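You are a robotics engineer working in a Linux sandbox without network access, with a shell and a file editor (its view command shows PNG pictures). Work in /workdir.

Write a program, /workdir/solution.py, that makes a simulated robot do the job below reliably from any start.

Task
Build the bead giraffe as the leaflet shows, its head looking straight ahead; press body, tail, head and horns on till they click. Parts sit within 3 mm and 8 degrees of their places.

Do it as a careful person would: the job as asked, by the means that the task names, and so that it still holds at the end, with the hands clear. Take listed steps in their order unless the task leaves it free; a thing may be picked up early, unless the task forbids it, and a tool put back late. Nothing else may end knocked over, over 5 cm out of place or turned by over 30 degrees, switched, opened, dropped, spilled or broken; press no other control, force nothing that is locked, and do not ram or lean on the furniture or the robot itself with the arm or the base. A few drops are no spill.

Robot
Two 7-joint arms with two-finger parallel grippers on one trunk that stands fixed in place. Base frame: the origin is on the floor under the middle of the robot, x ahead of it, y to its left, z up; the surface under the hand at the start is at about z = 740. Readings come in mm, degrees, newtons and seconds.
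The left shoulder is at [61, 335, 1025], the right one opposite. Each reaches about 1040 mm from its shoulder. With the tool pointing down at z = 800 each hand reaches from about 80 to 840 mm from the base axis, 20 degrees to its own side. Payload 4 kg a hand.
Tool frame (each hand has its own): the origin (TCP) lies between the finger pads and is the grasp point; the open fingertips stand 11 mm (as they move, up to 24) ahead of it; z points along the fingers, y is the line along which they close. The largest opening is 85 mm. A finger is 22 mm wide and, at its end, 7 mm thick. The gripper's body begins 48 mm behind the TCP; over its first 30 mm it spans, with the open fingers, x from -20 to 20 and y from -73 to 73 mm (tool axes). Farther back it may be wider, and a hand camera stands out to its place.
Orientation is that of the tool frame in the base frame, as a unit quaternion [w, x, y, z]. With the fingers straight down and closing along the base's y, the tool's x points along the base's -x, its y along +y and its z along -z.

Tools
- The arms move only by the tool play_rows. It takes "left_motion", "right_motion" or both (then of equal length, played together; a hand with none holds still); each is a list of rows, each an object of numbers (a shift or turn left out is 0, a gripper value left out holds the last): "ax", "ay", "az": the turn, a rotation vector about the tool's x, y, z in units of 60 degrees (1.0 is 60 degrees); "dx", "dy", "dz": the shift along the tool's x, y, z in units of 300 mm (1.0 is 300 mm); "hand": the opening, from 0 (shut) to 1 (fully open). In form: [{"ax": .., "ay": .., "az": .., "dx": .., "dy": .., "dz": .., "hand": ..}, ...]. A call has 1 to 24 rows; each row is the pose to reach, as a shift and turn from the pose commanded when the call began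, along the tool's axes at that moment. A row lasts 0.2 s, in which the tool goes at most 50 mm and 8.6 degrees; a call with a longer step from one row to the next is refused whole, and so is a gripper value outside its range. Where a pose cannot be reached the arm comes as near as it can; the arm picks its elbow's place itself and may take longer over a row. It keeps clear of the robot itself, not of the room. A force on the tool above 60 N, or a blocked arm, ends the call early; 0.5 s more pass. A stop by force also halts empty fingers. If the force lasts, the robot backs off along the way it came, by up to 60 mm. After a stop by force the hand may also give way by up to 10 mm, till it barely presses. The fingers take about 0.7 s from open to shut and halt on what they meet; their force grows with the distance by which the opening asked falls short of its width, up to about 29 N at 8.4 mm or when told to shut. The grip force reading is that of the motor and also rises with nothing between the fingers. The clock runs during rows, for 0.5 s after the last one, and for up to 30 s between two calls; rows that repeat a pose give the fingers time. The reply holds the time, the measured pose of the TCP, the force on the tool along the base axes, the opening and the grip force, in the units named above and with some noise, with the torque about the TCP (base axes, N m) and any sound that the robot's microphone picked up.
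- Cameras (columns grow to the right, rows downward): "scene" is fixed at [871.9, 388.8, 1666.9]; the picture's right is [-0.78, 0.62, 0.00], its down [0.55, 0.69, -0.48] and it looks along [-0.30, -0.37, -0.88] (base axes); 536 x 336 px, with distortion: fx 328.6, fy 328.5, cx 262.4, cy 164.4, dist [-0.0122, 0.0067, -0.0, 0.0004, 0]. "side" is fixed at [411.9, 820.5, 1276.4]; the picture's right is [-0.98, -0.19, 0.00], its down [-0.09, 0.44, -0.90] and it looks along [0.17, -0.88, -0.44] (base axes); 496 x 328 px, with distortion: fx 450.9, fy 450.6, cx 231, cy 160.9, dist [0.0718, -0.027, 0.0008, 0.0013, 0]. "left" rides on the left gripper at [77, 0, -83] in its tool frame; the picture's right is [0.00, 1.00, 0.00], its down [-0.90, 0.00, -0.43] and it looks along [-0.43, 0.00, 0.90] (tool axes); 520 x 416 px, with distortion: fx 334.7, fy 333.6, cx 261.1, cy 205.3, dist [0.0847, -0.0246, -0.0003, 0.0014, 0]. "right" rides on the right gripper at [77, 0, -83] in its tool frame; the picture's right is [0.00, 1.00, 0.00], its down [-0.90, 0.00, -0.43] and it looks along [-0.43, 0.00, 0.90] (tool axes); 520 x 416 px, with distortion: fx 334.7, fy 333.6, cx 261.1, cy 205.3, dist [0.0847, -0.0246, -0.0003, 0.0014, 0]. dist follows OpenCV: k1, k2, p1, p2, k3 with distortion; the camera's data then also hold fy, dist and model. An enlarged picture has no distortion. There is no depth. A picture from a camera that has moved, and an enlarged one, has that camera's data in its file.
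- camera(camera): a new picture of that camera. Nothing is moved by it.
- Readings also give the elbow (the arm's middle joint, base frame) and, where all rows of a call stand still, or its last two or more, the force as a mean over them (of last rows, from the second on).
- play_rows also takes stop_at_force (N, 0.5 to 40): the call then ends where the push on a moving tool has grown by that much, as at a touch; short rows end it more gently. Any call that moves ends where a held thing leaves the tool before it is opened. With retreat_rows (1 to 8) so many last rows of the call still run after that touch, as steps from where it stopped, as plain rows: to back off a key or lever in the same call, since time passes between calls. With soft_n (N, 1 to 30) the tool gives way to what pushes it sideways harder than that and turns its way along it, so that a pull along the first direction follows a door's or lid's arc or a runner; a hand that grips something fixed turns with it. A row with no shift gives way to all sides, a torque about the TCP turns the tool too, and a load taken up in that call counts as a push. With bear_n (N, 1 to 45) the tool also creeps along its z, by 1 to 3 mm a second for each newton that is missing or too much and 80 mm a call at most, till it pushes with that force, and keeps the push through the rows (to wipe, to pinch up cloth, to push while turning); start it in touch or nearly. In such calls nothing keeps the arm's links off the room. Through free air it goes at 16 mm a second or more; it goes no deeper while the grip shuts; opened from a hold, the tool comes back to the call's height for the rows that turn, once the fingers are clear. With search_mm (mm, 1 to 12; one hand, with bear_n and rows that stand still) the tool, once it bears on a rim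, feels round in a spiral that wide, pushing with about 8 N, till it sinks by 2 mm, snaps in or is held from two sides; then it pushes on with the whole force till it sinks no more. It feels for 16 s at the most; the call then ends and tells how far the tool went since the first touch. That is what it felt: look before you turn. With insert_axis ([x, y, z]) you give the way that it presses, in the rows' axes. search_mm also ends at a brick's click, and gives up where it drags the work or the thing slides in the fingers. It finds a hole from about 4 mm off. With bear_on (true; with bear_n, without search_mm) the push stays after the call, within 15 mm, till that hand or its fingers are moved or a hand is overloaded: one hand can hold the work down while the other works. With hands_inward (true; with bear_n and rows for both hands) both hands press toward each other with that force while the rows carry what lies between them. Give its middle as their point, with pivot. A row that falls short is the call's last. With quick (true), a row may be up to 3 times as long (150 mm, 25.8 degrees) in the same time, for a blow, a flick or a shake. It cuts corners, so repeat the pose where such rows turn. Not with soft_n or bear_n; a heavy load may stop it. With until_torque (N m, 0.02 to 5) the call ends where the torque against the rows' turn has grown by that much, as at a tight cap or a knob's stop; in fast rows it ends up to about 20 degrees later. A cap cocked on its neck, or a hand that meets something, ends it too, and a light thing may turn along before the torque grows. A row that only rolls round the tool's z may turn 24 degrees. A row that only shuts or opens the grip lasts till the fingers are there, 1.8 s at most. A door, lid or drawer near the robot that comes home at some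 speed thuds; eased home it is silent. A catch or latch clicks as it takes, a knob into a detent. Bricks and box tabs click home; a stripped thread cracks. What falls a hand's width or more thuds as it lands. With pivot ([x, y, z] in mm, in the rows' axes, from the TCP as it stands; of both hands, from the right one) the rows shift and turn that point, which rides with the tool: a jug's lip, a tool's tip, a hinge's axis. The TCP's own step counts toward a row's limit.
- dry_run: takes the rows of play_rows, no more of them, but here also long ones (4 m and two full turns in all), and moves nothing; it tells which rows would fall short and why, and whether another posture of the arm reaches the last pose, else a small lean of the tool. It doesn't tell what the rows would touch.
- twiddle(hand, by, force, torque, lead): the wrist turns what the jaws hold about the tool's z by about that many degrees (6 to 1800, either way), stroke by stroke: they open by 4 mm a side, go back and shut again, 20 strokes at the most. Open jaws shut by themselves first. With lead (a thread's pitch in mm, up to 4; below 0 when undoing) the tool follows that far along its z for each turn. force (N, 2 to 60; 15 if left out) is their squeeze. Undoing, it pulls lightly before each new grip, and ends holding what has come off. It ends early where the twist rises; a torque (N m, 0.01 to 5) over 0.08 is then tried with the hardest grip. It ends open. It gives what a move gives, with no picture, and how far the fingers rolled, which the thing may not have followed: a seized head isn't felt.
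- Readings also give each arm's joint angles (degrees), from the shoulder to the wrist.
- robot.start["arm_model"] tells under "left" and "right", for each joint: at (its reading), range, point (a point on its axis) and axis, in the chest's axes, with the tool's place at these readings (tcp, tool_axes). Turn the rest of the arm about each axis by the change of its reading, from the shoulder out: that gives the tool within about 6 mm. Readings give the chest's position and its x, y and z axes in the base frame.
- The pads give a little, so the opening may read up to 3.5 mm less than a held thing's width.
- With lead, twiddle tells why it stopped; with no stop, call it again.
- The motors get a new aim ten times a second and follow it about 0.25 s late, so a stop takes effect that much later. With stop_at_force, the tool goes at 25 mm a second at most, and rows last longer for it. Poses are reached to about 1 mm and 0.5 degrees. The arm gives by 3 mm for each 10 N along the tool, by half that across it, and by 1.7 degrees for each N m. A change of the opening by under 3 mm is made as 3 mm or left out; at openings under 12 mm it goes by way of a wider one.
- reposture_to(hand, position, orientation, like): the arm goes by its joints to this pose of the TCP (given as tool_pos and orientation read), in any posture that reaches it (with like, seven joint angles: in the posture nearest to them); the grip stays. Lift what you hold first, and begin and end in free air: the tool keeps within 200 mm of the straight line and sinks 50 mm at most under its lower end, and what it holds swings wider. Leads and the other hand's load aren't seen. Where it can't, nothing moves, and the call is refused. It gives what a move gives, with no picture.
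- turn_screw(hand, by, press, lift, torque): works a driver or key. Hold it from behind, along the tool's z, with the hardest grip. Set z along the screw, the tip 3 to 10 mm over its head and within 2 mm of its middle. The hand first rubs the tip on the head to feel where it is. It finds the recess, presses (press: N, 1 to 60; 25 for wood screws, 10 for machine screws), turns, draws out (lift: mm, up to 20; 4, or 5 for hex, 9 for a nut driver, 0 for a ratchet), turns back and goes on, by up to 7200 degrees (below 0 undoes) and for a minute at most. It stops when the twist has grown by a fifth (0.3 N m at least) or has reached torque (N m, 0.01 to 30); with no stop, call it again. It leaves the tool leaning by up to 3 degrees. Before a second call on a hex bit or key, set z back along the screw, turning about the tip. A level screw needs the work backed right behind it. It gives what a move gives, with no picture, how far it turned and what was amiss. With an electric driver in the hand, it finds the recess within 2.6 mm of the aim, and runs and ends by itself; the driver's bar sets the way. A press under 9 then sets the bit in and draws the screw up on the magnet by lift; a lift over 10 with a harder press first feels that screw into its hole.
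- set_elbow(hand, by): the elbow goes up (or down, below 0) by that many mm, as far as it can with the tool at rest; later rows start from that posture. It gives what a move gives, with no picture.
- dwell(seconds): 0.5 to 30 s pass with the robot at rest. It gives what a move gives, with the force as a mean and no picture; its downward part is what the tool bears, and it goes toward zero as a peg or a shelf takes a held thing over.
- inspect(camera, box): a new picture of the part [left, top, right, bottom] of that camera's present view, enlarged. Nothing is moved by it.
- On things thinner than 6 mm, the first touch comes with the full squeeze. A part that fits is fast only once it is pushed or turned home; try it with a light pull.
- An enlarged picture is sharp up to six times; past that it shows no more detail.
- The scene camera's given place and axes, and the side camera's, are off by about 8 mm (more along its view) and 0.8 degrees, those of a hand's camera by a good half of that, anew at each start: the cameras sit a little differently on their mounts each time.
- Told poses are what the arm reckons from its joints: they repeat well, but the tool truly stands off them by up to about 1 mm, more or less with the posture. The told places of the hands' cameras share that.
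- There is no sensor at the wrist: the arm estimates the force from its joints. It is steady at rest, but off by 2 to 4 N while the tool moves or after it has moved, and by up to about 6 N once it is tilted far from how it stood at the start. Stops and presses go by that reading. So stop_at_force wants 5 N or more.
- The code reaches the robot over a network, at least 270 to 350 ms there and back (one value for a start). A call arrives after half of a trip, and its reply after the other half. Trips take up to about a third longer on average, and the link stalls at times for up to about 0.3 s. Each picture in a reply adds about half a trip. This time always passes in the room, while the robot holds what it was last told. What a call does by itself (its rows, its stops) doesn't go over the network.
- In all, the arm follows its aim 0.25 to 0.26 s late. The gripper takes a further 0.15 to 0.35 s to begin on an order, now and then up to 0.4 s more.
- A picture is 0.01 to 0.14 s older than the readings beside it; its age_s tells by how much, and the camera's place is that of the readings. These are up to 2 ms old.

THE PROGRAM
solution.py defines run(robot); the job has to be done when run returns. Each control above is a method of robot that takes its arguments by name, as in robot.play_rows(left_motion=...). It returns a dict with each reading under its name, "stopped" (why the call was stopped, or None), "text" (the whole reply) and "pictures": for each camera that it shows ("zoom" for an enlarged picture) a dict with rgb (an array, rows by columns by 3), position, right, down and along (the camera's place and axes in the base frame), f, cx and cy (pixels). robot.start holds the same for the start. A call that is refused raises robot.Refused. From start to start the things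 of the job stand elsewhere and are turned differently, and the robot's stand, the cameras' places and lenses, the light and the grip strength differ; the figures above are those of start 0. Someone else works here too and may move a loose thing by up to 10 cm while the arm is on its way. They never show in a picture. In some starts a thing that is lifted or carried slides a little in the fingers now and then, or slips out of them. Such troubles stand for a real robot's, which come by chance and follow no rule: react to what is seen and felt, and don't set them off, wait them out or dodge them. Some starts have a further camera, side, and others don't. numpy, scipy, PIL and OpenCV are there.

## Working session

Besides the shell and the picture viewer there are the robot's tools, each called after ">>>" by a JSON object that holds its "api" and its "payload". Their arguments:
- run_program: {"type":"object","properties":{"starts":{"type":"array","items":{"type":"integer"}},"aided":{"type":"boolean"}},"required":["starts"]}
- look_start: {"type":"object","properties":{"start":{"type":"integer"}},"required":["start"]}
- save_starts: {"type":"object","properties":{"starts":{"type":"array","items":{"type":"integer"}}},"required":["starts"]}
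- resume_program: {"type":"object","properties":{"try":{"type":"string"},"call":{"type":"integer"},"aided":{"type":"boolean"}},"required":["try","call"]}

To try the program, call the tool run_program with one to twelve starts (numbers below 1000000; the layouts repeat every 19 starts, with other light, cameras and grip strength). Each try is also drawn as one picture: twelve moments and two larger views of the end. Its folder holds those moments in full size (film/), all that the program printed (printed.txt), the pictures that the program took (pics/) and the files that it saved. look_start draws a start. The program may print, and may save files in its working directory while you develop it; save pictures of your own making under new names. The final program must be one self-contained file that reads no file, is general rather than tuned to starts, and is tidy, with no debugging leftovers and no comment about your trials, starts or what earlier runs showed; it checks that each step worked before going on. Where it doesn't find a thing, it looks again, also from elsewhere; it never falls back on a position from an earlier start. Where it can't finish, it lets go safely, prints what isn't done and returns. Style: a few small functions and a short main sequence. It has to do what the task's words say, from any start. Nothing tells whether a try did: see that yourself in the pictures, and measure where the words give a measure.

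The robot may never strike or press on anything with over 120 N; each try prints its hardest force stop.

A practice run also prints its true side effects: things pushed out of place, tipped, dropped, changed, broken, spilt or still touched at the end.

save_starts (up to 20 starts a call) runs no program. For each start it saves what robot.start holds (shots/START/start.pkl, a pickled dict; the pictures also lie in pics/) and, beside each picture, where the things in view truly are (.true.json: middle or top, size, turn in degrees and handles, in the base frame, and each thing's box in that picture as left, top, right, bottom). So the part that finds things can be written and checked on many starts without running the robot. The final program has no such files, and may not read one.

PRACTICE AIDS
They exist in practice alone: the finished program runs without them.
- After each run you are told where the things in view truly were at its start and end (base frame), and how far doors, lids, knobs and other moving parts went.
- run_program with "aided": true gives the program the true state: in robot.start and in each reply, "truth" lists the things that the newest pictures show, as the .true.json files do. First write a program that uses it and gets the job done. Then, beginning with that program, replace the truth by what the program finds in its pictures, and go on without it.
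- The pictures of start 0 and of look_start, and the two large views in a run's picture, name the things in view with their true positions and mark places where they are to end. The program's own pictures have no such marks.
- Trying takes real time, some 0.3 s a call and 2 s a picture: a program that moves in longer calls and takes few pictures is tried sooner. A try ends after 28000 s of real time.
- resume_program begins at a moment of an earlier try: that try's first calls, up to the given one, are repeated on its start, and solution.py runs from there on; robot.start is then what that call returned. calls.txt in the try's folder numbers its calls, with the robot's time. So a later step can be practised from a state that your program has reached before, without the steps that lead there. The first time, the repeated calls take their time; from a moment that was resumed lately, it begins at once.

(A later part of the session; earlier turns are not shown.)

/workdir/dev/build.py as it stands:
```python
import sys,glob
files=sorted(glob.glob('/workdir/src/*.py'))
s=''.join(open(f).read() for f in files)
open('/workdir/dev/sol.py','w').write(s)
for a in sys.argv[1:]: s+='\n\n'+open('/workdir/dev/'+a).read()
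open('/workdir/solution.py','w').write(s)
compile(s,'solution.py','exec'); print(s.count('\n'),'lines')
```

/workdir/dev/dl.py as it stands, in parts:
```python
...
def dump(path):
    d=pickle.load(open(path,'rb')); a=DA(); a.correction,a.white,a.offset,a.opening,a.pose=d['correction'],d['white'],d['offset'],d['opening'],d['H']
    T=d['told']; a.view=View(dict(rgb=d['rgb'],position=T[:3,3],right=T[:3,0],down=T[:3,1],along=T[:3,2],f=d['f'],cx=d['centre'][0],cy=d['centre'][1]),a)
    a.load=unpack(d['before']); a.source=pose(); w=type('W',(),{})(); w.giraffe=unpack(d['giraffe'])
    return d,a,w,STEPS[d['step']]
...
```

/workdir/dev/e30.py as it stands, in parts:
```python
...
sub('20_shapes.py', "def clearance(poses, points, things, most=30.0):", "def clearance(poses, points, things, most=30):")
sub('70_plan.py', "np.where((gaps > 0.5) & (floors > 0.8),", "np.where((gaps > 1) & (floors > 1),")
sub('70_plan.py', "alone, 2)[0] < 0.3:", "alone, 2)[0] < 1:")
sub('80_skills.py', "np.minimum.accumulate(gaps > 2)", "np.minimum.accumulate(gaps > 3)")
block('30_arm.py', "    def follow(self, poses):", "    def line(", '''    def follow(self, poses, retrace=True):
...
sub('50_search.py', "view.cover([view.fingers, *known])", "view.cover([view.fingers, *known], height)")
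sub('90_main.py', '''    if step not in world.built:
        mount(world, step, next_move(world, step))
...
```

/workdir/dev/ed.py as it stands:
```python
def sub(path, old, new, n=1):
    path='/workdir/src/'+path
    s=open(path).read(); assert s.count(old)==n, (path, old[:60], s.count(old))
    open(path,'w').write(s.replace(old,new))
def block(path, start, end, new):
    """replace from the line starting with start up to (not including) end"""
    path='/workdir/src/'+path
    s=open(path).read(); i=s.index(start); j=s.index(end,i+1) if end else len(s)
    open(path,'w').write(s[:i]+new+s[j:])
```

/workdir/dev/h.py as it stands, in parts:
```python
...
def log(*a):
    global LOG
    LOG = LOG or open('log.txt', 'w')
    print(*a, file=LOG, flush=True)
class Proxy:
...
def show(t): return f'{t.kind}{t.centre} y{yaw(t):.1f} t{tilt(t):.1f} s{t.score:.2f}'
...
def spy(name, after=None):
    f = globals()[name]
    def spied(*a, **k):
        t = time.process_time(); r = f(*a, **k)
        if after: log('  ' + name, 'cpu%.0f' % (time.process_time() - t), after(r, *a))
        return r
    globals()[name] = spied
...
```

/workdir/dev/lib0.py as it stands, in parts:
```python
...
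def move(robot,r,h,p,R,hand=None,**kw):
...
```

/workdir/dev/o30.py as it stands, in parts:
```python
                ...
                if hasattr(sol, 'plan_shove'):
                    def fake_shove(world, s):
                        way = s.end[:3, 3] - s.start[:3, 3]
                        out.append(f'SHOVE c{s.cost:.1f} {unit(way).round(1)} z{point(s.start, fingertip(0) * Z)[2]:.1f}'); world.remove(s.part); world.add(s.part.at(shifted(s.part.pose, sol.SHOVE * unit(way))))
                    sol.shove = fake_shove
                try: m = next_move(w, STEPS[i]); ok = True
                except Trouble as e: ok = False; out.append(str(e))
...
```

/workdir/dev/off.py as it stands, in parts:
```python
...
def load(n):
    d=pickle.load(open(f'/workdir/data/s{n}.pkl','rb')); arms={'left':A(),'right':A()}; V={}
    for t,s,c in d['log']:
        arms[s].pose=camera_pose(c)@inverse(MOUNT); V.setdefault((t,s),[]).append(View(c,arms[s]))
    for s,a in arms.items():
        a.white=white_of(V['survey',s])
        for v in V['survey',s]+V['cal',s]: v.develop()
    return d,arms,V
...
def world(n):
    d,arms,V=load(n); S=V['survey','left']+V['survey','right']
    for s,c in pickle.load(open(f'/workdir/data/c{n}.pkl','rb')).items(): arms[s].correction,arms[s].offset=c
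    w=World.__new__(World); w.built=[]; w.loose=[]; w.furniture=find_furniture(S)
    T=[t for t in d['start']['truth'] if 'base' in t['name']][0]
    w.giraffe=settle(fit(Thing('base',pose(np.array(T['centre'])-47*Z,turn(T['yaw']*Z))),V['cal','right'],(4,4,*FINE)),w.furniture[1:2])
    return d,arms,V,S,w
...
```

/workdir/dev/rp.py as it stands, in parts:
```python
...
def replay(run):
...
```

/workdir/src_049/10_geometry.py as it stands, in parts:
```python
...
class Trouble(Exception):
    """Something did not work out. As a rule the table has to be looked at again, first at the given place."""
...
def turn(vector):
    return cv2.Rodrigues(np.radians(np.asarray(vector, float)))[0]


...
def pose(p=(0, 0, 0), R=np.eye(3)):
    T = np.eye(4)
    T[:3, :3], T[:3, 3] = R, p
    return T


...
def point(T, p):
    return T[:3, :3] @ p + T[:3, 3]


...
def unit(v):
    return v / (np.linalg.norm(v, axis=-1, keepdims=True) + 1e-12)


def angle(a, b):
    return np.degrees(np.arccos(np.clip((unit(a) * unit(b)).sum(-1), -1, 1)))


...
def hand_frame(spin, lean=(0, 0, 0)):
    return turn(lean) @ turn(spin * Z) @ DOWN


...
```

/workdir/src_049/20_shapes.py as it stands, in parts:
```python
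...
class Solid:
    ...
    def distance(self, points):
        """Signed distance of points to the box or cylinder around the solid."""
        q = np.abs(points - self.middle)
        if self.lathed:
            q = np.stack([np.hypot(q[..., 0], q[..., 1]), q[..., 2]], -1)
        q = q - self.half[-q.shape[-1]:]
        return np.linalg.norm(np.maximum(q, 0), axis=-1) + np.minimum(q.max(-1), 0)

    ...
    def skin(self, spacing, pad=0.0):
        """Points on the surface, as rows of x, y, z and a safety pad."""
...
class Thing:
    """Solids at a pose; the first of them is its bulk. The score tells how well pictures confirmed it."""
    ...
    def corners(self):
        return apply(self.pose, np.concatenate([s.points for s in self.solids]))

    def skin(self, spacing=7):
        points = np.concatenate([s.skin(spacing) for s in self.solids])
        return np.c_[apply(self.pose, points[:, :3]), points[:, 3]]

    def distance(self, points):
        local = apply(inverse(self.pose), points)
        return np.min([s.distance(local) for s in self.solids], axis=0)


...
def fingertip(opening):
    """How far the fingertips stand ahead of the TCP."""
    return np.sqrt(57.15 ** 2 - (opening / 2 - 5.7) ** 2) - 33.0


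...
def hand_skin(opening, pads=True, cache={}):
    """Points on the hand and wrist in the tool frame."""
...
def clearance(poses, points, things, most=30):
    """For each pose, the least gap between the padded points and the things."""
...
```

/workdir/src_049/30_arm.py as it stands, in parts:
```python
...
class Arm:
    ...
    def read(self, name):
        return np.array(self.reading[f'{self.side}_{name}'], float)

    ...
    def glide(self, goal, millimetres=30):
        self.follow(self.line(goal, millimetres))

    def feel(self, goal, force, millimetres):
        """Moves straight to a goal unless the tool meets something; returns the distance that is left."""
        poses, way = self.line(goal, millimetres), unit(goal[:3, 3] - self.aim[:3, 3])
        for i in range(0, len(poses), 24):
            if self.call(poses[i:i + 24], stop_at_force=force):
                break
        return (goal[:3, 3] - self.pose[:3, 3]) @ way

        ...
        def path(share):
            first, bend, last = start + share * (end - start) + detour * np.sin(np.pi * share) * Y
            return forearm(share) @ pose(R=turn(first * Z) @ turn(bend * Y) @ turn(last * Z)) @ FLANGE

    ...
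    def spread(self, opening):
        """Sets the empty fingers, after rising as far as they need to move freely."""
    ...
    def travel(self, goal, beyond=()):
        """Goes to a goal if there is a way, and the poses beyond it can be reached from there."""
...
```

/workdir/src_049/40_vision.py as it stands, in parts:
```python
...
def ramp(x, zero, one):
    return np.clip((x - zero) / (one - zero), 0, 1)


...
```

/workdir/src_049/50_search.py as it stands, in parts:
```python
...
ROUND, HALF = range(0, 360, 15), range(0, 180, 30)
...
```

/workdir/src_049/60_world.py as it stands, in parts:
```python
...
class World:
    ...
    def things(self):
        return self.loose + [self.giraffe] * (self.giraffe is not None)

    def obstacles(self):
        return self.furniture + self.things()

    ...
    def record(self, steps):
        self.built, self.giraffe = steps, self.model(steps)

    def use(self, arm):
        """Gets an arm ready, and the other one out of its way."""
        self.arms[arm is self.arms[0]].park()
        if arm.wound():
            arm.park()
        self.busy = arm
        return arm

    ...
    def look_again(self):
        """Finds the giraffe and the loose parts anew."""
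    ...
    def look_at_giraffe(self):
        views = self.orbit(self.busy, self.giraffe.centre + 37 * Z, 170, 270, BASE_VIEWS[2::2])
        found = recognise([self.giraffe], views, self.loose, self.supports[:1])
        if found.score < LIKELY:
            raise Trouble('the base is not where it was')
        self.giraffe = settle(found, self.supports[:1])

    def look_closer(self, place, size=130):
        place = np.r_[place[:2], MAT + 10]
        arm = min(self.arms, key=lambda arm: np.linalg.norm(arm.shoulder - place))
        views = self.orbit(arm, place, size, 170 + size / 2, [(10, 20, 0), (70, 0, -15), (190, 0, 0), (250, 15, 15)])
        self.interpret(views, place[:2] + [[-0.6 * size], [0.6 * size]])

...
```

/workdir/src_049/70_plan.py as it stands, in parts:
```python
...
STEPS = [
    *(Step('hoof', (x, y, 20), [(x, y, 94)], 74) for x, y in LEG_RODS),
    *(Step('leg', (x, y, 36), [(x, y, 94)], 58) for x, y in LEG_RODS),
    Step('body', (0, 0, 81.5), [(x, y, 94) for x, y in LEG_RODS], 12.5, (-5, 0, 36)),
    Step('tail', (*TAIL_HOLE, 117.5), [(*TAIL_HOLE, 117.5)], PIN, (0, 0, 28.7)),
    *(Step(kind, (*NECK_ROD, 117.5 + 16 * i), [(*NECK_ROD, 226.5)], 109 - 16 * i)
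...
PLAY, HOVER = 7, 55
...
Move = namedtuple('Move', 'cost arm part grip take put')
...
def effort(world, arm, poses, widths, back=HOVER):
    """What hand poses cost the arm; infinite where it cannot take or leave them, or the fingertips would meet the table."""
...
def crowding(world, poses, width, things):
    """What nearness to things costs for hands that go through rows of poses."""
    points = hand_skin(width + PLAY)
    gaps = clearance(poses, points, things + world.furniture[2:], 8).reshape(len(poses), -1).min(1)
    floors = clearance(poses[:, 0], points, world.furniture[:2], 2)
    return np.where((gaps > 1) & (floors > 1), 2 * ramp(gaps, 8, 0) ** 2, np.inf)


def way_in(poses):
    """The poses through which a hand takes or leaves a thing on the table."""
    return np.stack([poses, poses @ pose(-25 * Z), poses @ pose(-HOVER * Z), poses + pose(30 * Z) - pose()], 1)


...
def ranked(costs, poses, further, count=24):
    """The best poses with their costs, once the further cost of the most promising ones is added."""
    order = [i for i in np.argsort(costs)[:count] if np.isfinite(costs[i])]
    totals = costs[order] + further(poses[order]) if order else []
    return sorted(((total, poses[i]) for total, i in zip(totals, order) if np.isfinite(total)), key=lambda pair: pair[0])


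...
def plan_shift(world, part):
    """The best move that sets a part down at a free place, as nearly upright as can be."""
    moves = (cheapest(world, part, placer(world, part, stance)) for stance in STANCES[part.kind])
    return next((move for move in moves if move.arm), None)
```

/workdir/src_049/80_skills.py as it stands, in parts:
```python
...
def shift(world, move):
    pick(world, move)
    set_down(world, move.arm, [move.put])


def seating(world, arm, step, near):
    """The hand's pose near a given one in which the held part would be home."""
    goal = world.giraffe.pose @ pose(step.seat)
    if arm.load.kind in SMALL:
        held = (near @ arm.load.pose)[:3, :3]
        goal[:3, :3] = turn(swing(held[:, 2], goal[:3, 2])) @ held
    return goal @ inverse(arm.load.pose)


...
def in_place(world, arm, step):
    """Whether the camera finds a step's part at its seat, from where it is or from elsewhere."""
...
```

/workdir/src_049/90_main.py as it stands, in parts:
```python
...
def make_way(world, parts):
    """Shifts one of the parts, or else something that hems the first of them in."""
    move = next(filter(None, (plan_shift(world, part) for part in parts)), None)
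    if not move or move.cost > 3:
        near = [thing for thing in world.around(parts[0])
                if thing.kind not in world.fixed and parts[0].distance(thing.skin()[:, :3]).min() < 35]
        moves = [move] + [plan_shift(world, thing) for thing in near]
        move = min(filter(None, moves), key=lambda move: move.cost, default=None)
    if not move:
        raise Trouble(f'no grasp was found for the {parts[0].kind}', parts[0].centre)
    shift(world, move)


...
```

```bash
cd /workdir/dev; grep -n "^ROUND\|^def ramp" -A2 ../src/*.py | head; cat > e40.py <<'EOF'
from ed import *
open('/workdir/src/70_plan.py').read()
sub('70_plan.py', '''    return next((move for move in moves if move.arm), None)
''', '''    return next((move for move in moves if move.arm), None)


def escapes(world, part):
    """For each heading in which a part can be pushed: the cost, the heading, and how far it should go to have room."""
    floor, fars = part.corners()[:, 2].min(), np.arange(0, 100, 6)
    walls = [thing for thing in world.obstacles() if thing is not part and thing.corners()[:, 2].max() > floor + 3]
    for heading in ROUND:
        ways = fars[:, None] * turn(heading * Z)[:, 0]
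        gaps, ends = clearance([pose(way) for way in ways], part.skin(), walls, 20), part.centre + ways
        free = np.minimum.accumulate(gaps > min(gaps[0], 2) - 1) & (world.furniture[0].distance(ends - 70 * Z) < -40)
        costs = np.where(free & (fars > 10), 5 * ramp(gaps, 20, 0) + fars / 50 + ramp(ends[:, 0], 560, 860), np.inf)
        yield costs.min(), heading, fars[costs.argmin()]


def plan_shove(world, part):
    """The best stroke of the shut fingertips that pushes a part to where it has more room."""
    def nearness(starts):
        along = np.concatenate([starts + share * stroke for share in (0.3, 0.6, 1)])[:, None]
        return (crowding(world, way_in(starts), -PLAY, world.things())
                + crowding(world, along, -PLAY, others).reshape(3, -1).max(0))

    others, best = [thing for thing in world.things() if thing is not part], Move(np.inf, *[None] * 5)
    leans = [0 * X] + [turn(heading * Z) @ (lean * X) for heading in ROUND[::3] for lean in (20, 40, 60)]
    tips = hand_skin(0)[hand_skin(0)[:, 2] > fingertip(0) - 1]
    for cost, heading, far in sorted(escapes(world, part)):
        ahead, across, _ = turn(heading * Z).T
        behind = part.centre - (((part.centre - part.corners()) @ ahead).max() + 16) * ahead
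        frames = [hand_frame(heading + spin, lean) for spin in range(0, 360, 90) for lean in leans]
        offsets = [aside * across + up * Z for aside in (0, -7, 7) for up in (-4, 2)]
        starts = np.array([pose(behind + offset + np.abs(R[2, :2]) @ (11, 7.5) * Z, R) @ pose(-fingertip(0) * Z)
                           for offset in offsets for R in frames])
        costs = cost + np.repeat(np.abs(offsets @ across) / 14 + (offsets @ Z > 0) / 3, len(frames))
        costs[clearance(starts, tips, world.obstacles(), 2) < 1] = np.inf
        stroke = pose((far + 10) * ahead) - pose()
        for arm in world.arms:
            totals = costs + effort(world, arm, starts, 0) + effort(world, arm, starts + stroke, 0)
            for total, start in ranked(np.where(totals < best.cost, totals, np.inf), starts, nearness, 80)[:1]:
                best = min(best, Move(total, arm, part, None, start, start + stroke), key=lambda move: move.cost)
    return best
''')
sub('80_skills.py', '''def seating(world, arm, step, near):
''', '''def shove(world, move):
    """Pushes a part along with the shut fingertips, and looks where it has gone."""
    arm = world.use(move.arm)
    arm.spread(0)
    arm.tried.append(move.take)
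    if not arm.travel(move.take @ pose(-HOVER * Z), [move.take, move.put]):
        raise Trouble(f'there is no way to the {move.part.kind}', look=False)
    arm.glide(move.take @ pose(-24 * Z))
    if arm.feel(move.take, 8, 4) < 2.5:
        arm.feel(move.put, 8, 3)
    arm.glide(arm.pose @ pose(-HOVER * Z), 15)
    world.look_closer(move.part.centre, 260)


def seating(world, arm, step, near):
''')
sub('90_main.py', '''    """Shifts one of the parts, or else something that hems the first of them in."""''', '''    """Shifts one of the parts, or else something that hems the first of them in; failing that, pushes the first one clear."""''')
sub('90_main.py', '''    if not move:
        raise Trouble(f'no grasp was found for the {parts[0].kind}', parts[0].centre)
    shift(world, move)
''', '''    move = move or plan_shove(world, parts[0])
    if not move.arm:
        raise Trouble(f'no grasp was found for the {parts[0].kind}', parts[0].centre)
    (shift if move.grip else shove)(world, move)
''')
EOF
python3 e40.py; python3 build.py; python3 lint.py | head -5
python3 - <<'EOF'
s=open('o30.py').read()
s=s.replace("way = s.end[:3, 3] - s.start[:3, 3]","way = s.put[:3, 3] - s.take[:3, 3]")
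s=s.replace("z{point(s.start, fingertip(0) * Z)[2]:.1f}","far{np.linalg.norm(way)-10:.0f} lean{angle(s.take[:3,2],-Z):.0f} z{point(s.take, fingertip(0) * Z)[2]:.1f}")
s=s.replace("sol.SHOVE * unit(way)","way - 10 * unit(way)")
open('o30.py','w').write(s)
EOF
(timeout 560 python3 o30.py 0 2 4 6 8 > /tmp/a.txt 2>&1 & timeout 560 python3 o30.py 1 3 5 7 9 > /tmp/b.txt 2>&1; wait); cat /tmp/a.txt /tmp/b.txt | grep -v '^\[((' | cut -c1-330
```

```text
../src/40_vision.py:11:def ramp(x, zero, one):
../src/40_vision.py-12-    return np.clip((x - zero) / (one - zero), 0, 1)
../src/40_vision.py-13-
--
../src/50_search.py:8:ROUND, HALF = range(0, 360, 15), range(0, 180, 30)
../src/50_search.py-9-SIDES = [0 * X, 90 * X, -90 * X, 90 * Y, -90 * Y, 180 * X]
../src/50_search.py-10-RESTS = {'body': [(side, ROUND) for side in SIDES[:5]], 'head': [(side, ROUND) for side in SIDES],
1866 lines
unused ['_', 'run']
undefined []
attrs never read set()
max line 128 0
['AT_EASE = [-85, 35, -105, 103, 35, 90, 85]  # joint angles of a parked arm', "FLANGE = pose(WRIST * Z, turn(180 * Z))  # the tool as seen from the wrist's last joint", 'self.aim, self.readings = self.pose, 1  # the commanded pose, and how many readings vouch for it', 'self.load = None  # the held thing, posed in the tool frame', "self.source, self.width = None, 0  # the hand's pose and opening when it took that thing", 'self.tried = []  # poses that were tried for the present step', '# -- reach', '# -- moving', 'detour = 0 if flipped else max(min(abs(end[0] - start[0]), 110) - start[1] - end[1], 0) / 2  # a straight wrist may flip', '# -- looking', '# The ways a part can rest: a turn that lays it on a side, and the headings worth trying.', 'self.clicked = False  # whether the part that was put on last has been heard to click', "self.fixed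 = {'base'}  # what is not moved out of the way; the block may be, but only once", '# -- taking pictures', '# -- making sense of them', "# A step puts a part's origin at a seat on the base. The part first meets its mates, the rod tips", '# or the hole, when it is higher by entry. Parts that click are pressed at a point of their own.', '# Where a part can be pinched: the middle, the line of closing, the width there, and how little it is liked.', '# How a part is set down: upright if that can be done, else on a side from which it can be raised.', 'moved_by += 600 * ramp(np.abs(poses[:, 1, 3]), 100, 400)  # both arms should reach it', 'if step is HEAD and early < 1:  # its socket is snug from the mouth on', 'world.record(world.built + [step])  # it has dropped into place']
0 horn mat [768.  -5. 747.] t83 y-131 ['SHOVE c5.7 [ 0.5 -0.9  0. ] far12 lean20 z753.1', 'SHOVE c5.4 [ 0. -1.  0.] far12 lean20 z747.0', 'SHOVE c5.4 [ 0. -1.  0.] far12 lean20 z747.0', 'SHOVE c5.4 [ 0. -1.  0.] far12 lean20 z747.0', 'SHOVE c5.4 [ 0. -1.  0.] far12 lean20 z746.3', 'no good grasp was found for the horn']
2 horn mat [818.  57. 747.] t83 y94 ['SHOVE c4.1 [1.  0.3 0. ] far12 lean20 z752.0', 'SHOVE c4.2 [ 0. -1.  0.] far12 lean40 z747.3', 'SHOVE c4.2 [ 0. -1.  0.] far12 lean40 z747.3', 'SHOVE c4.2 [ 0. -1.  0.] far12 lean40 z747.3', 'SHOVE c4.3 [ 0. -1.  0.] far12 lean40 z747.3', 'no good grasp was found for the horn']
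2 horn base [617.  32. 753.] t83 y-98 ['SHOVE c2.4 [1. 0. 0.] far48 lean40 z753.3']
2 tail base [ 525. -112.  755.] t78 y152 ['SHOVE c1.7 [ 0.3 -1.   0. ] far36 lean40 z765.1']
2 hoof leaflet [ 836. -250.  750.] t90 y31 ['SHOVE c6.1 [-0.3 -1.   0. ] far24 lean20 z749.8', 'SHIFT hoof', 'SHIFT hoof']
4 horn mat [835.  77. 747.] t83 y-20 ['SHOVE c6.8 [ 0. -1.  0.] far12 lean40 z747.3', 'SHOVE c6.8 [ 0. -1.  0.] far12 lean40 z747.3', 'SHOVE c6.8 [ 0. -1.  0.] far12 lean40 z747.3', 'SHOVE c6.8 [ 0. -1.  0.] far12 lean40 z747.3', 'SHOVE c6.8 [ 0. -1.  0.] far12 lean40 z747.3', 'no good grasp was found for the horn']
4 tail mat [832. -18. 749.] t78 y-46 ['SHOVE c6.5 [ 0. -1.  0.] far12 lean40 z752.1', 'SHOVE c6.5 [ 0. -1.  0.] far12 lean40 z752.1', 'SHOVE c6.5 [ 0. -1.  0.] far12 lean40 z752.1', 'SHOVE c6.5 [ 0. -1.  0.] far12 lean40 z752.1', 'SHOVE c6.5 [ 0. -1.  0.] far12 lean40 z752.1', 'no good grasp was found for the tail']
4 tail leaflet [845. 309. 749.] t78 y-6 ['SHOVE c7.0 [0. 1. 0.] far12 lean20 z753.6', 'SHOVE c7.0 [0. 1. 0.] far12 lean20 z753.6', 'SHOVE c7.0 [0. 1. 0.] far12 lean20 z753.6', 'SHOVE c4.4 [-0.3  1.   0. ] far96 lean20 z754.4', 'SHIFT tail', 'no good grasp was found for the tail']
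6 tail mat [794. 262. 749.] t78 y-115 ['SHOVE c1.7 [0. 1. 0.] far24 lean20 z755.5']
6 tail base [ 570. -111.  755.] t78 y156 ['SHOVE c1.6 [ 0.3 -1.   0. ] far36 lean40 z765.1']
6 yellow base [697. -94. 758.] t90 y112 ['SHOVE c4.2 [0.7 0.7 0. ] far30 lean60 z771.2', 'SHIFT yellow', 'SHIFT yellow']
8 horn mat [ 736. -402.  747.] t83 y118 ['SHOVE c1.5 [-0.3 -1.   0. ] far24 lean20 z753.1']
1 horn leaflet [769.  33. 747.] t83 y147 ['SHOVE c6.4 [0. 1. 0.] far12 lean20 z752.3', 'SHOVE c6.4 [0. 1. 0.] far12 lean20 z752.3', 'SHOVE c6.4 [0. 1. 0.] far12 lean20 z752.3', 'SHOVE c6.4 [0. 1. 0.] far12 lean20 z751.1', 'SHOVE c6.4 [-0.3  1.   0. ] far12 lean20 z752.0', 'no good grasp was found for the horn']
1 tail base [ 339. -102.  749.] t78 y109 ['SHOVE c3.2 [0. 1. 0.] far96 lean20 z748.8']
3 horn mat [ 762. -352.  747.] t83 y31 ['SHOVE c1.6 [-0.3 -1.   0. ] far24 lean20 z753.1']
3 horn base [523.  14. 753.] t83 y34 ['SHOVE c1.9 [0. 1. 0.] far42 lean40 z753.3']
3 tail base [519. -69. 755.] t78 y155 ['SHOVE c1.8 [ 0.3 -1.   0. ] far36 lean40 z765.1']
3 tail leaflet [ 833. -329.  749.] t78 y105 ['SHOVE c3.6 [-0.3 -1.   0. ] far84 lean40 z753.5']
5 horn mat [ 454. -110.  747.] t83 y-70 ['SHOVE c0.9 [-1.  -0.3  0. ] far24 lean20 z753.1']
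5 tail mat [769. -48. 749.] t78 y147 ['SHOVE c5.8 [0.5 0.9 0. ] far12 lean20 z754.4', 'SHOVE c5.5 [0. 1. 0.] far12 lean20 z748.8', 'SHOVE c5.5 [0. 1. 0.] far12 lean20 z748.8', 'SHOVE c5.5 [0. 1. 0.] far12 lean20 z748.8', 'SHOVE c5.5 [0. 1. 0.] far12 lean20 z748.8', 'no good grasp was found for the tail']
5 tail leaflet [797.  -5. 749.] t78 y-56 ['SHOVE c6.2 [-0.3  1.   0. ] far42 lean40 z759.1', 'SHOVE c4.4 [ 0. -1.  0.] far12 lean20 z748.8', 'SHOVE c4.4 [ 0. -1.  0.] far12 lean20 z748.8', 'SHOVE c4.4 [ 0. -1.  0.] far12 lean20 z748.8', 'SHOVE c4.4 [ 0. -1.  0.] far12 lean20 z747.6', 'no good grasp was found for the tail']
9 horn mat [453. -15. 747.] t83 y-47 ['SHOVE c0.9 [-1.   0.3  0. ] far24 lean20 z752.6']
9 horn base [592.  72. 753.] t83 y-102 ['SHOVE c8.0 [0. 1. 0.] far12 lean40 z753.3', 'SHOVE c8.5 [0. 1. 0.] far12 lean40 z759.3', 'no grasp was found for the horn']
9 tail mat [788. 110. 749.] t78 y23 ['SHOVE c6.7 [0. 1. 0.] far12 lean20 z753.6', 'SHOVE c6.7 [0. 1. 0.] far12 lean20 z753.6', 'SHOVE c6.7 [0. 1. 0.] far12 lean20 z747.6', 'SHOVE c6.7 [0. 1. 0.] far12 lean20 z747.6', 'SHOVE c6.6 [0. 1. 0.] far12 lean40 z749.8', 'no good grasp was found for the tail']
9 tail base [501. 184. 755.] t78 y-6 ['SHOVE c2.4 [-1.   0.3  0. ] far42 lean40 z765.1']
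```

```bash
cd /workdir/dev; cat > e41.py <<'EOF'
from ed import *
sub('70_plan.py', 'np.arange(0, 100, 6)', 'np.arange(0, 340, 6)')
sub('70_plan.py', '''        free = np.minimum.accumulate(gaps > min(gaps[0], 2) - 1) & (world.furniture[0].distance(ends - 70 * Z) < -40)
        costs = np.where(free & (fars > 10), 5 * ramp(gaps, 20, 0) + fars / 50 + ramp(ends[:, 0], 560, 860), np.inf)
''', '''        free = np.minimum.accumulate(gaps > min(gaps[0], 2) - 1 - np.minimum(fars / 40, 3))  # it may graze along a wall
        free &= (fars > 10) & (world.furniture[0].distance(ends - 70 * Z) < -40)
        costs = np.where(free, 7 * ramp(gaps, 20, 0) + fars / 70 + ramp(ends[:, 0], 560, 860), np.inf)
''')
sub('70_plan.py', '''        along = np.concatenate([starts + share * stroke for share in (0.3, 0.6, 1)])[:, None]
        return (crowding(world, way_in(starts), -PLAY, world.things())
                + crowding(world, along, -PLAY, others).reshape(3, -1).max(0))
''', '''        along = [crowding(world, starts[:, None] + share * stroke, -PLAY, others) for share in np.linspace(0, 1, far // 30 + 3)]
        return crowding(world, way_in(starts), -PLAY, world.things()) + np.max(along, 0)
''')
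EOF
python3 e41.py; python3 build.py; python3 lint.py | head -5
sed -i 's/def fake_shove(world, s):/def fake_shove(world, s):\n                        out.append("t%.0f" % (time.time() - t1))/; s/try: m = next_move/t1 = time.time()\n                try: m = next_move/' o30.py
(timeout 560 python3 o30.py 0 2 4 6 8 > /tmp/a.txt 2>&1 & timeout 560 python3 o30.py 1 3 5 7 9 > /tmp/b.txt 2>&1; wait); cat /tmp/a.txt /tmp/b.txt | grep -v '^\[((' | cut -c1-330
```

```text
1866 lines
unused ['run', '_']
undefined []
attrs never read set()
max line 128 0
['AT_EASE = [-85, 35, -105, 103, 35, 90, 85]  # joint angles of a parked arm', "FLANGE = pose(WRIST * Z, turn(180 * Z))  # the tool as seen from the wrist's last joint", 'self.aim, self.readings = self.pose, 1  # the commanded pose, and how many readings vouch for it', 'self.load = None  # the held thing, posed in the tool frame', "self.source, self.width = None, 0  # the hand's pose and opening when it took that thing", 'self.tried = []  # poses that were tried for the present step', '# -- reach', '# -- moving', 'detour = 0 if flipped else max(min(abs(end[0] - start[0]), 110) - start[1] - end[1], 0) / 2  # a straight wrist may flip', '# -- looking', '# The ways a part can rest: a turn that lays it on a side, and the headings worth trying.', 'self.clicked = False  # whether the part that was put on last has been heard to click', "self.fixed = {'base'}  # what is not moved out of the way; the block may be, but only once", '# -- taking pictures', '# -- making sense of them', "# A step puts a part's origin at a seat on the base. The part first meets its mates, the rod tips", '# or the hole, when it is higher by entry. Parts that click are pressed at a point of their own.', '# Where a part can be pinched: the middle, the line of closing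, the width there, and how little it is liked.', '# How a part is set down: upright if that can be done, else on a side from which it can be raised.', 'moved_by += 600 * ramp(np.abs(poses[:, 1, 3]), 100, 400)  # both arms should reach it', 'free = np.minimum.accumulate(gaps > min(gaps[0], 2) - 1 - np.minimum(fars / 40, 3))  # it may graze along a wall', 'if step is HEAD and early < 1:  # its socket is snug from the mouth on', 'world.record(world.built + [step])  # it has dropped into place']
0 horn mat [768.  -5. 747.] t83 y-131 ['t1', 'SHOVE c7.3 [0.3 1.  0. ] far18 lean20 z752.6', 't3', 'SHOVE c7.2 [ 0. -1.  0.] far12 lean20 z753.0', 't4', 'SHOVE c7.2 [0. 1. 0.] far12 lean20 z753.0', 't6', 'SHOVE c7.2 [ 0. -1.  0.] far12 lean20 z753.0', 't8', 'SHOVE c7.2 [0. 1. 0.] far12 lean20 z753.0', 'no good grasp was found fo
2 horn mat [818.  57. 747.] t83 y94 ['t1', 'SHOVE c5.0 [1.  0.3 0. ] far12 lean20 z752.0', 't4', 'SHOVE c5.0 [ 0. -1.  0.] far12 lean40 z747.3', 't5', 'SHOVE c5.1 [ 0. -1.  0.] far12 lean40 z747.3', 't7', 'SHOVE c5.1 [ 0. -1.  0.] far12 lean40 z747.3', 't8', 'SHOVE c5.1 [ 0. -1.  0.] far12 lean40 z747.3', 'no good grasp was foun
2 horn base [617.  32. 753.] t83 y-98 ['t11', 'SHOVE c2.1 [1. 0. 0.] far48 lean40 z753.3']
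2 tail base [ 525. -112.  755.] t78 y152 ['t18', 'SHOVE c1.5 [ 0.3 -1.   0. ] far36 lean40 z765.1']
2 hoof leaflet [ 836. -250.  750.] t90 y31 ['t5', 'SHOVE c7.6 [-0.3 -1.   0. ] far24 lean20 z756.6', 'SHIFT hoof', 'SHIFT hoof']
4 horn mat [835.  77. 747.] t83 y-20 ['t2', 'SHOVE c8.7 [ 0. -1.  0.] far12 lean40 z747.3', 't3', 'SHOVE c8.7 [ 0. -1.  0.] far12 lean40 z747.3', 't4', 'SHOVE c8.7 [ 0. -1.  0.] far12 lean40 z747.3', 't6', 'SHOVE c8.7 [ 0. -1.  0.] far12 lean40 z747.3', 't7', 'SHOVE c8.7 [ 0. -1.  0.] far12 lean40 z747.3', 'no good grasp was fou
4 tail mat [832. -18. 749.] t78 y-46 ['t1', 'SHOVE c8.4 [ 0. -1.  0.] far12 lean40 z752.1', 't2', 'SHOVE c8.4 [ 0. -1.  0.] far12 lean40 z752.1', 't3', 'SHOVE c8.4 [ 0. -1.  0.] far12 lean40 z752.1', 't4', 'SHOVE c8.4 [ 0. -1.  0.] far12 lean40 z752.1', 't4', 'SHOVE c8.4 [ 0. -1.  0.] far12 lean40 z752.1', 'no good grasp was fou
4 tail leaflet [845. 309. 749.] t78 y-6 ['t1', 'SHOVE c4.1 [-0.3  1.   0. ] far132 lean20 z754.4', 'SHIFT tail']
6 tail mat [794. 262. 749.] t78 y-115 ['t2', 'SHOVE c1.6 [0. 1. 0.] far24 lean20 z755.5']
6 tail base [ 570. -111.  755.] t78 y156 ['t15', 'SHOVE c1.4 [ 0.3 -1.   0. ] far36 lean40 z765.1']
6 yellow base [697. -94. 758.] t90 y112 ['t30', 'SHOVE c4.1 [0.7 0.7 0. ] far30 lean60 z771.2', 'SHIFT yellow', 'SHIFT yellow']
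8 horn mat [ 736. -402.  747.] t83 y118 ['t2', 'SHOVE c1.4 [-0.3 -1.   0. ] far24 lean20 z753.1']
1 horn leaflet [769.  33. 747.] t83 y147 ['t2', 'SHOVE c8.3 [0. 1. 0.] far12 lean20 z752.3', 't4', 'SHOVE c8.3 [0. 1. 0.] far12 lean20 z752.3', 't5', 'SHOVE c8.3 [0. 1. 0.] far12 lean20 z752.3', 't7', 'SHOVE c8.3 [0. 1. 0.] far12 lean20 z751.1', 't8', 'SHOVE c8.3 [-0.3  1.   0. ] far12 lean20 z752.0', 'no good grasp was found fo
1 tail base [ 339. -102.  749.] t78 y109 ['t9', 'SHOVE c2.1 [0. 1. 0.] far102 lean20 z748.8']
3 horn mat [ 762. -352.  747.] t83 y31 ['t1', 'SHOVE c1.4 [-0.3 -1.   0. ] far24 lean20 z753.1']
3 horn base [523.  14. 753.] t83 y34 ['t13', 'SHOVE c1.7 [0. 1. 0.] far42 lean40 z753.3']
3 tail base [519. -69. 755.] t78 y155 ['t15', 'SHOVE c1.7 [ 0. -1.  0.] far30 lean20 z760.8']
3 tail leaflet [ 833. -329.  749.] t78 y105 ['t2', 'SHOVE c3.3 [-0.3 -1.   0. ] far84 lean40 z753.5']
5 horn mat [ 454. -110.  747.] t83 y-70 ['t1', 'SHOVE c0.8 [-0.7 -0.7  0. ] far30 lean0 z748.5']
5 tail mat [769. -48. 749.] t78 y147 ['t2', 'SHOVE c7.5 [0.5 0.9 0. ] far12 lean20 z754.4', 't9', 'SHOVE c7.1 [0. 1. 0.] far12 lean20 z748.8', 't16', 'SHOVE c7.1 [0. 1. 0.] far12 lean20 z748.8', 't22', 'SHOVE c7.1 [0. 1. 0.] far12 lean20 z748.8', 't27', 'SHOVE c7.1 [0. 1. 0.] far12 lean20 z748.8', 'no good grasp was found for th
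5 tail leaflet [797.  -5. 749.] t78 y-56 ['t1', 'SHOVE c7.3 [-0.3  1.   0. ] far42 lean40 z759.1', 't3', 'SHOVE c5.6 [ 0. -1.  0.] far12 lean20 z748.8', 't4', 'SHOVE c5.6 [ 0. -1.  0.] far12 lean20 z748.8', 't5', 'SHOVE c5.7 [ 0. -1.  0.] far12 lean20 z748.8', 't7', 'SHOVE c5.7 [ 0. -1.  0.] far12 lean20 z747.6', 'no good grasp 
9 horn mat [453. -15. 747.] t83 y-47 ['t2', 'SHOVE c0.8 [-1.   0.3  0. ] far24 lean20 z752.6']
9 horn base [592.  72. 753.] t83 y-102 ['no grasp was found for the horn']
9 tail mat [788. 110. 749.] t78 y23 ['t4', 'SHOVE c8.6 [0. 1. 0.] far12 lean20 z753.6', 't7', 'SHOVE c8.6 [0. 1. 0.] far12 lean20 z753.6', 't10', 'SHOVE c8.6 [0. 1. 0.] far12 lean20 z747.6', 't13', 'SHOVE c8.6 [0. 1. 0.] far12 lean20 z747.6', 't16', 'SHOVE c8.5 [0. 1. 0.] far12 lean40 z749.8', 'no good grasp was found for the ta
9 tail base [501. 184. 755.] t78 y-6 ['t10', 'SHOVE c2.4 [-1.  0.  0.] far48 lean40 z764.1']
```

```bash
cd /workdir/dev; cat > e42.py <<'EOF'
from ed import *
block('70_plan.py', 'def escapes(', 'def plan_shove(', '''def escapes(world, part):
    """Costs, headings and lengths of pushes that give a part room, or else bring it toward the table's open sides."""
    floor, fars = part.corners()[:, 2].min(), np.arange(0, 120, 6)
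    walls = [thing for thing in world.obstacles() if thing is not part and thing.corners()[:, 2].max() > floor + 3]
    for heading in ROUND:
        ways = fars[:, None] * turn(heading * Z)[:, 0]
        gaps, ends = clearance([pose(way) for way in ways], part.skin(), walls, 20), part.centre + ways
        free = np.minimum.accumulate(gaps > min(gaps[0], 2) - 1 - fars / 40)  # it may graze along a wall
        free &= (fars > 10) & (world.furniture[0].distance(ends - 70 * Z) < -40)
        costs = ramp(gaps, 20, 0) * (9 - np.abs(ends[:, 1]) / 70 - fars / 70).clip(4) + fars / 70 + ramp(ends[:, 0], 560, 860)
        for usable in (free & (fars < most) for most in (25, 60, 120)):
            if usable.any():
                yield costs[usable].min(), heading, fars[usable][costs[usable].argmin()]


''')
sub('70_plan.py', '''    for cost, heading, far in sorted(escapes(world, part)):
''', '''    for cost, heading, far in sorted(set(escapes(world, part))):
        if cost > best.cost:
            break
''')
EOF
python3 e42.py; python3 build.py; python3 lint.py | head -5
sed -i 's/; *out.append("t%.0f".*$//' o30.py
(timeout 560 python3 o30.py 0 2 4 6 8 > /tmp/a.txt 2>&1 & timeout 560 python3 o30.py 1 3 5 7 9 > /tmp/b.txt 2>&1; wait); cat /tmp/a.txt /tmp/b.txt | grep -v '^\[((' | sed "s/SHOVE //g; s/'//g; s/lean/l/g" | tr -s ' ' | cut -c1-330
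```

```text
1870 lines
unused ['run', '_']
undefined []
attrs never read set()
max line 128 0
['AT_EASE = [-85, 35, -105, 103, 35, 90, 85]  # joint angles of a parked arm', "FLANGE = pose(WRIST * Z, turn(180 * Z))  # the tool as seen from the wrist's last joint", 'self.aim, self.readings = self.pose, 1  # the commanded pose, and how many readings vouch for it', 'self.load = None  # the held thing, posed in the tool frame', "self.source, self.width = None, 0  # the hand's pose and opening when it took that thing", 'self.tried = []  # poses that were tried for the present step', '# -- reach', '# -- moving', 'detour = 0 if flipped else max(min(abs(end[0] - start[0]), 110) - start[1] - end[1], 0) / 2  # a straight wrist may flip', '# -- looking', '# The ways a part can rest: a turn that lays it on a side, and the headings worth trying.', 'self.clicked = False  # whether the part that was put on last has been heard to click', "self.fixed = {'base'}  # what is not moved out of the way; the block may be, but only once", '# -- taking pictures', '# -- making sense of them', "# A step puts a part's origin at a seat on the base. The part first meets its mates, the rod tips", '# or the hole, when it is higher by entry. Parts that click are pressed at a point of their own.', '# Where a part can be pinched: the middle, the line of closing, the width there, and how little it is liked.', '# How a part is set down: upright if that can be done, else on a side from which it can be raised.', 'moved_by += 600 * ramp(np.abs(poses[:, 1, 3]), 100, 400)  # both arms should reach it', 'free = np.minimum.accumulate(gaps > min(gaps[0], 2) - 1 - fars / 40)  # it may graze along a wall', 'if step is HEAD and early < 1:  # its socket is snug from the mouth on', 'world.record(world.built + [step])  #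 it has dropped into place']
0 horn mat [768. -5. 747.] t83 y-131 [t1, c8.5 [ 0. -1. 0.] far114 l20 z753.0, t1, c6.8 [ 0. -1. 0.] far114 l20 z752.3, t2, c5.8 [ 0.3 -1. 0. ] far18 l20 z752.0, t3, c5.2 [ 0. -1. 0.] far48 l20 z753.0, t4, c4.9 [ 0. -1. 0.] far24 l20 z752.3, no good grasp was found for the horn]
2 horn mat [818. 57. 747.] t83 y94 [t1, c5.4 [1. 0.3 0. ] far12 l20 z752.0, t1, c5.5 [ 0. -1. 0.] far12 l40 z747.3, t2, c5.7 [ 0. -1. 0.] far12 l40 z747.3, t3, c5.8 [ 0. -1. 0.] far12 l40 z747.3, t4, c5.9 [ 0. -1. 0.] far12 l40 z747.3, no good grasp was found for the horn]
2 horn base [617. 32. 753.] t83 y-98 [t11, c2.1 [1. 0. 0.] far48 l40 z753.3]
2 tail base [ 525. -112. 755.] t78 y152 [t23, c1.5 [ 0.3 -1. 0. ] far36 l40 z765.1]
2 hoof leaflet [ 836. -250. 750.] t90 y31 [t4, c5.9 [-0.3 -1. 0. ] far30 l20 z756.6, SHIFT hoof, SHIFT hoof]
4 horn mat [835. 77. 747.] t83 y-20 [t1, c7.8 [0. 1. 0.] far114 l40 z749.6, SHIFT horn]
4 tail mat [832. -18. 749.] t78 y-46 [t1, c8.4 [ 0. -1. 0.] far114 l40 z752.1, t2, c6.7 [ 0. -1. 0.] far108 l20 z747.6, t4, c3.0 [-0.3 -1. 0. ] far84 l20 z754.4]
4 tail leaflet [845. 309. 749.] t78 y-6 [t1, c6.1 [0. 1. 0.] far18 l20 z753.6, t2, c3.8 [-0.3 1. 0. ] far108 l20 z754.4, SHIFT tail]
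6 tail mat [794. 262. 749.] t78 y-115 [t2, c1.6 [0. 1. 0.] far24 l20 z755.5]
6 tail base [ 570. -111. 755.] t78 y156 [t17, c1.4 [ 0.3 -1. 0. ] far36 l40 z765.1]
6 yellow base [697. -94. 758.] t90 y112 [t35, c4.1 [0.7 0.7 0. ] far30 l60 z771.2, SHIFT yellow, SHIFT yellow]
8 horn mat [ 736. -402. 747.] t83 y118 [t1, c1.4 [-0.3 -1. 0. ] far24 l20 z753.1]
1 horn leaflet [769. 33. 747.] t83 y147 [t1, c8.1 [0. 1. 0.] far114 l20 z751.1, t2, c3.1 [-0.3 1. 0. ] far114 l20 z752.0]
1 tail base [ 339. -102. 749.] t78 y109 [t8, c2.1 [0. 1. 0.] far102 l20 z748.8]
3 horn mat [ 762. -352. 747.] t83 y31 [t1, c1.4 [-0.3 -1. 0. ] far24 l20 z753.1]
3 horn base [523. 14. 753.] t83 y34 [t11, c1.7 [0. 1. 0.] far42 l40 z753.3]
3 tail base [519. -69. 755.] t78 y155 [t21, c1.7 [ 0. -1. 0.] far30 l20 z760.8]
3 tail leaflet [ 833. -329. 749.] t78 y105 [t1, c3.3 [-0.3 -1. 0. ] far84 l40 z753.5]
5 horn mat [ 454. -110. 747.] t83 y-70 [t1, c0.8 [-0.7 -0.7 0. ] far30 l0 z748.5]
5 tail mat [769. -48. 749.] t78 y147 [t1, c8.4 [ 0.5 -0.9 0. ] far12 l20 z755.5, t5, c8.2 [0. 1. 0.] far12 l20 z748.8, t9, c8.3 [0. 1. 0.] far12 l20 z748.8, t13, c8.3 [0. 1. 0.] far114 l40 z752.1, t14, c6.5 [0. 1. 0.] far114 l20 z748.8, no good grasp was found for the tail]
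5 tail leaflet [797. -5. 749.] t78 y-56 [t1, c7.9 [-0.3 1. 0. ] far42 l40 z759.1, t2, c6.6 [ 0. -1. 0.] far12 l20 z748.8, t3, c6.7 [ 0. -1. 0.] far12 l20 z748.8, t4, c6.8 [ 0. -1. 0.] far24 l20 z747.6, t5, c6.7 [ 0. -1. 0.] far24 l20 z749.5, no good grasp was found for the tail]
9 horn mat [453. -15. 747.] t83 y-47 [t1, c0.8 [-1. 0.3 0. ] far24 l20 z752.6]
9 horn base [592. 72. 753.] t83 y-102 [t30, c10.9 [ 0. -1. 0.] far12 l20 z752.3, t60, c10.6 [0. 1. 0.] far24 l40 z753.3, t96, c10.4 [ 0. -1. 0.] far12 l20 z752.3, t123, c10.9 [ 0. -1. 0.] far12 l20 z752.3, t149, c10.6 [0. 1. 0.] far24 l40 z753.3, no good grasp was found for the horn]
9 tail mat [788. 110. 749.] t78 y23 [t2, c7.2 [0. 1. 0.] far114 l20 z753.6, t3, c6.4 [0. 1. 0.] far66 l20 z747.6, t5, c5.9 [0. 1. 0.] far30 l20 z747.6, t7, c5.0 [-0.3 1. 0. ] far114 l20 z754.4]
9 tail base [501. 184. 755.] t78 y-6 [t11, c2.4 [-1. 0. 0.] far48 l40 z764.1]
```

>>> {"api": "save_starts", "payload": {"starts": [84]}}

```text
shots/84: start.pkl, pics/000_scene.true.json, pics/000_right.true.json, pics/000_left.true.json, pics/000_side.true.json
```

```bash
cd /workdir/dev; cat > o31.py <<'EOF'
from rp import *
w,views=replay('049_start84')
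pk=lambda t:(t.kind,t.pose,t.score,[(s.points,s.colour,s.lathed,s.normal,s.weight,s.fur) for s in t.shape])
pickle.dump(dict(furniture=[pk(t) for t in w.furniture],arms=[(a.correction,a.offset,a.white) for a in w.arms]),open('/workdir/data/x84.pkl','wb'))
print(show(w.giraffe),[(a.offset,a.white) for a in w.arms], w.furniture[1].centre, w.furniture[1].corners().min(0))
EOF
python3 o31.py
cat > m4.py <<'EOF'
RESUME, UNTIL = 'x', 19
def restore(robot, path):
    global START
    START = pickle.load(open('/workdir/shots/84/start.pkl', 'rb')); d = pickle.load(open('/workdir/data/x84.pkl', 'rb'))
    p = Proxy(robot, 877); p.start = START; w = World(p)
    w.furniture = list(map(unpack, d['furniture'])); w.calibrated = True
    for a, (c, o, white) in zip(w.arms, d['arms']):
        a.correction, a.offset, a.white, a.reading = c, o, white, robot.start; a.aim = a.pose
    w.giraffe = Thing('base', pose((584, -89, 746), turn(-87 * Z))); w.record(STEPS[:-2]); w.busy = w.arms[1]
    w.look_at_giraffe(); log(show(w.giraffe))
    for s in STEPS[-2:]:
        w.record(STEPS[:-2] + [s])
        if in_place(w, w.busy, s): break
    log('built', STEPS.index(s)); w.look_again()
    return w
spy('plan_shove', lambda r, *a: r.arm and f'{r.arm.side} c{r.cost:.1f} {point(r.take, fingertip(0) * Z)} -> {point(r.put, fingertip(0) * Z)} lean {angle(r.take[:3, 2], -Z):.0f} {show(r.part)}')
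EOF
cd ..; python3 dev/build.py h.py m4.py; grep -n "UNTIL" dev/h.py | head -3; python3 -c "
import sys; sys.path.insert(0,'dev'); import sol; print(len(sol.STEPS))"
```

```text
cal [131, 134, 138, 141, 145, 148, 152] 0.8
cal [160, 163, 167, 170, 173, 177, 180] 0.77
base[586. -95. 756.] y-90 t0 s0.00 [(array([ 0.07,  0.6 , -0.  ]), array([1.16, 1.07, 1.  ])), (array([-0.07, -0.6 ,  0.  ]), array([1.21, 1.13, 1.06]))] [660.5 -94.5 723. ] [ 510.5 -394.5  700. ]
2048 lines
104:    if task is build and len(world.built) >= UNTIL: return Trouble('stop')
19
```

>>> {"api": "resume_program", "payload": {"try": "049_start84", "call": 877}}

```text
start 84: the program ran to its end; ended at 2206 s after 226 calls; force stops 0; side effects: none; picture: runs/051_start84/film.png
truly, at the start (base frame, mm): giraffe base middle [585.0, -95.0, 793.0], turned -90.0 degrees; hoof bead middle [574.0, -190.0, 754.0], turned 178.0 degrees; leg bead middle [672.0, 75.0, 768.0], turned -1.0 degrees; hoof bead middle [358.0, 51.0, 748.0], turned -137.0 degrees; leg bead middle [682.0, -74.0, 768.0], turned -89.0 degrees; hoof bead middle [494.0, 85.0, 750.0], turned 82.0 degrees; leg bead middle [834.0, 44.0, 761.0], turned -58.0 degrees; hoof bead middle [618.0, 131.0, 754.0], turned -69.0 degrees; leg bead middle [808.0, -143.0, 768.0], turned -110.0 degrees; neck bead middle [457.0, -109.0, 748.0], turned 162.0 degrees; neck bead middle [503.0, -303.0, 751.0], turned -13.0 degrees; neck bead middle [447.0, -61.0, 748.0], turned -53.0 degrees; neck bead middle [396.0, -191.0, 748.0], turned 146.0 degrees; neck bead middle [634.0, 2.0, 754.0], turned 88.0 degrees; neck bead middle [650.0, -270.0, 754.0], turned -177.0 degrees; giraffe body middle [752.0, -20.0, 773.0],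 turned -158.0 degrees
truly, at the end (base frame, mm): giraffe base middle [584.0, -89.0, 793.0], turned -87.0 degrees; hoof bead middle [604.0, -121.0, 774.0], turned 47.0 degrees; leg bead middle [566.0, -123.0, 804.0], turned -152.0 degrees; hoof bead middle [596.0, -56.0, 774.0], turned 41.0 degrees; leg bead middle [605.0, -122.0, 804.0], turned -125.0 degrees; hoof bead middle [568.0, -57.0, 774.0], turned 115.0 degrees; leg bead middle [568.0, -57.0, 804.0], turned 173.0 degrees; hoof bead middle [567.0, -123.0, 774.0], turned 133.0 degrees; leg bead middle [597.0, -56.0, 804.0], turned -148.0 degrees; neck bead middle [586.0, -122.0, 904.0], turned -52.0 degrees; neck bead middle [586.0, -123.0, 952.0], turned -123.0 degrees; neck bead middle [586.0, -122.0, 936.0], turned 102.0 degrees; neck bead middle [585.0, -122.0, 920.0], turned -147.0 degrees; neck bead middle [585.0, -122.0, 872.0], turned 83.0 degrees; neck bead middle [586.0, -122.0, 888.0], turned 97.0 degrees; giraffe body middle [584.0, -89.0, 900.0], turned -87.0 degrees
The giraffe is built.
```

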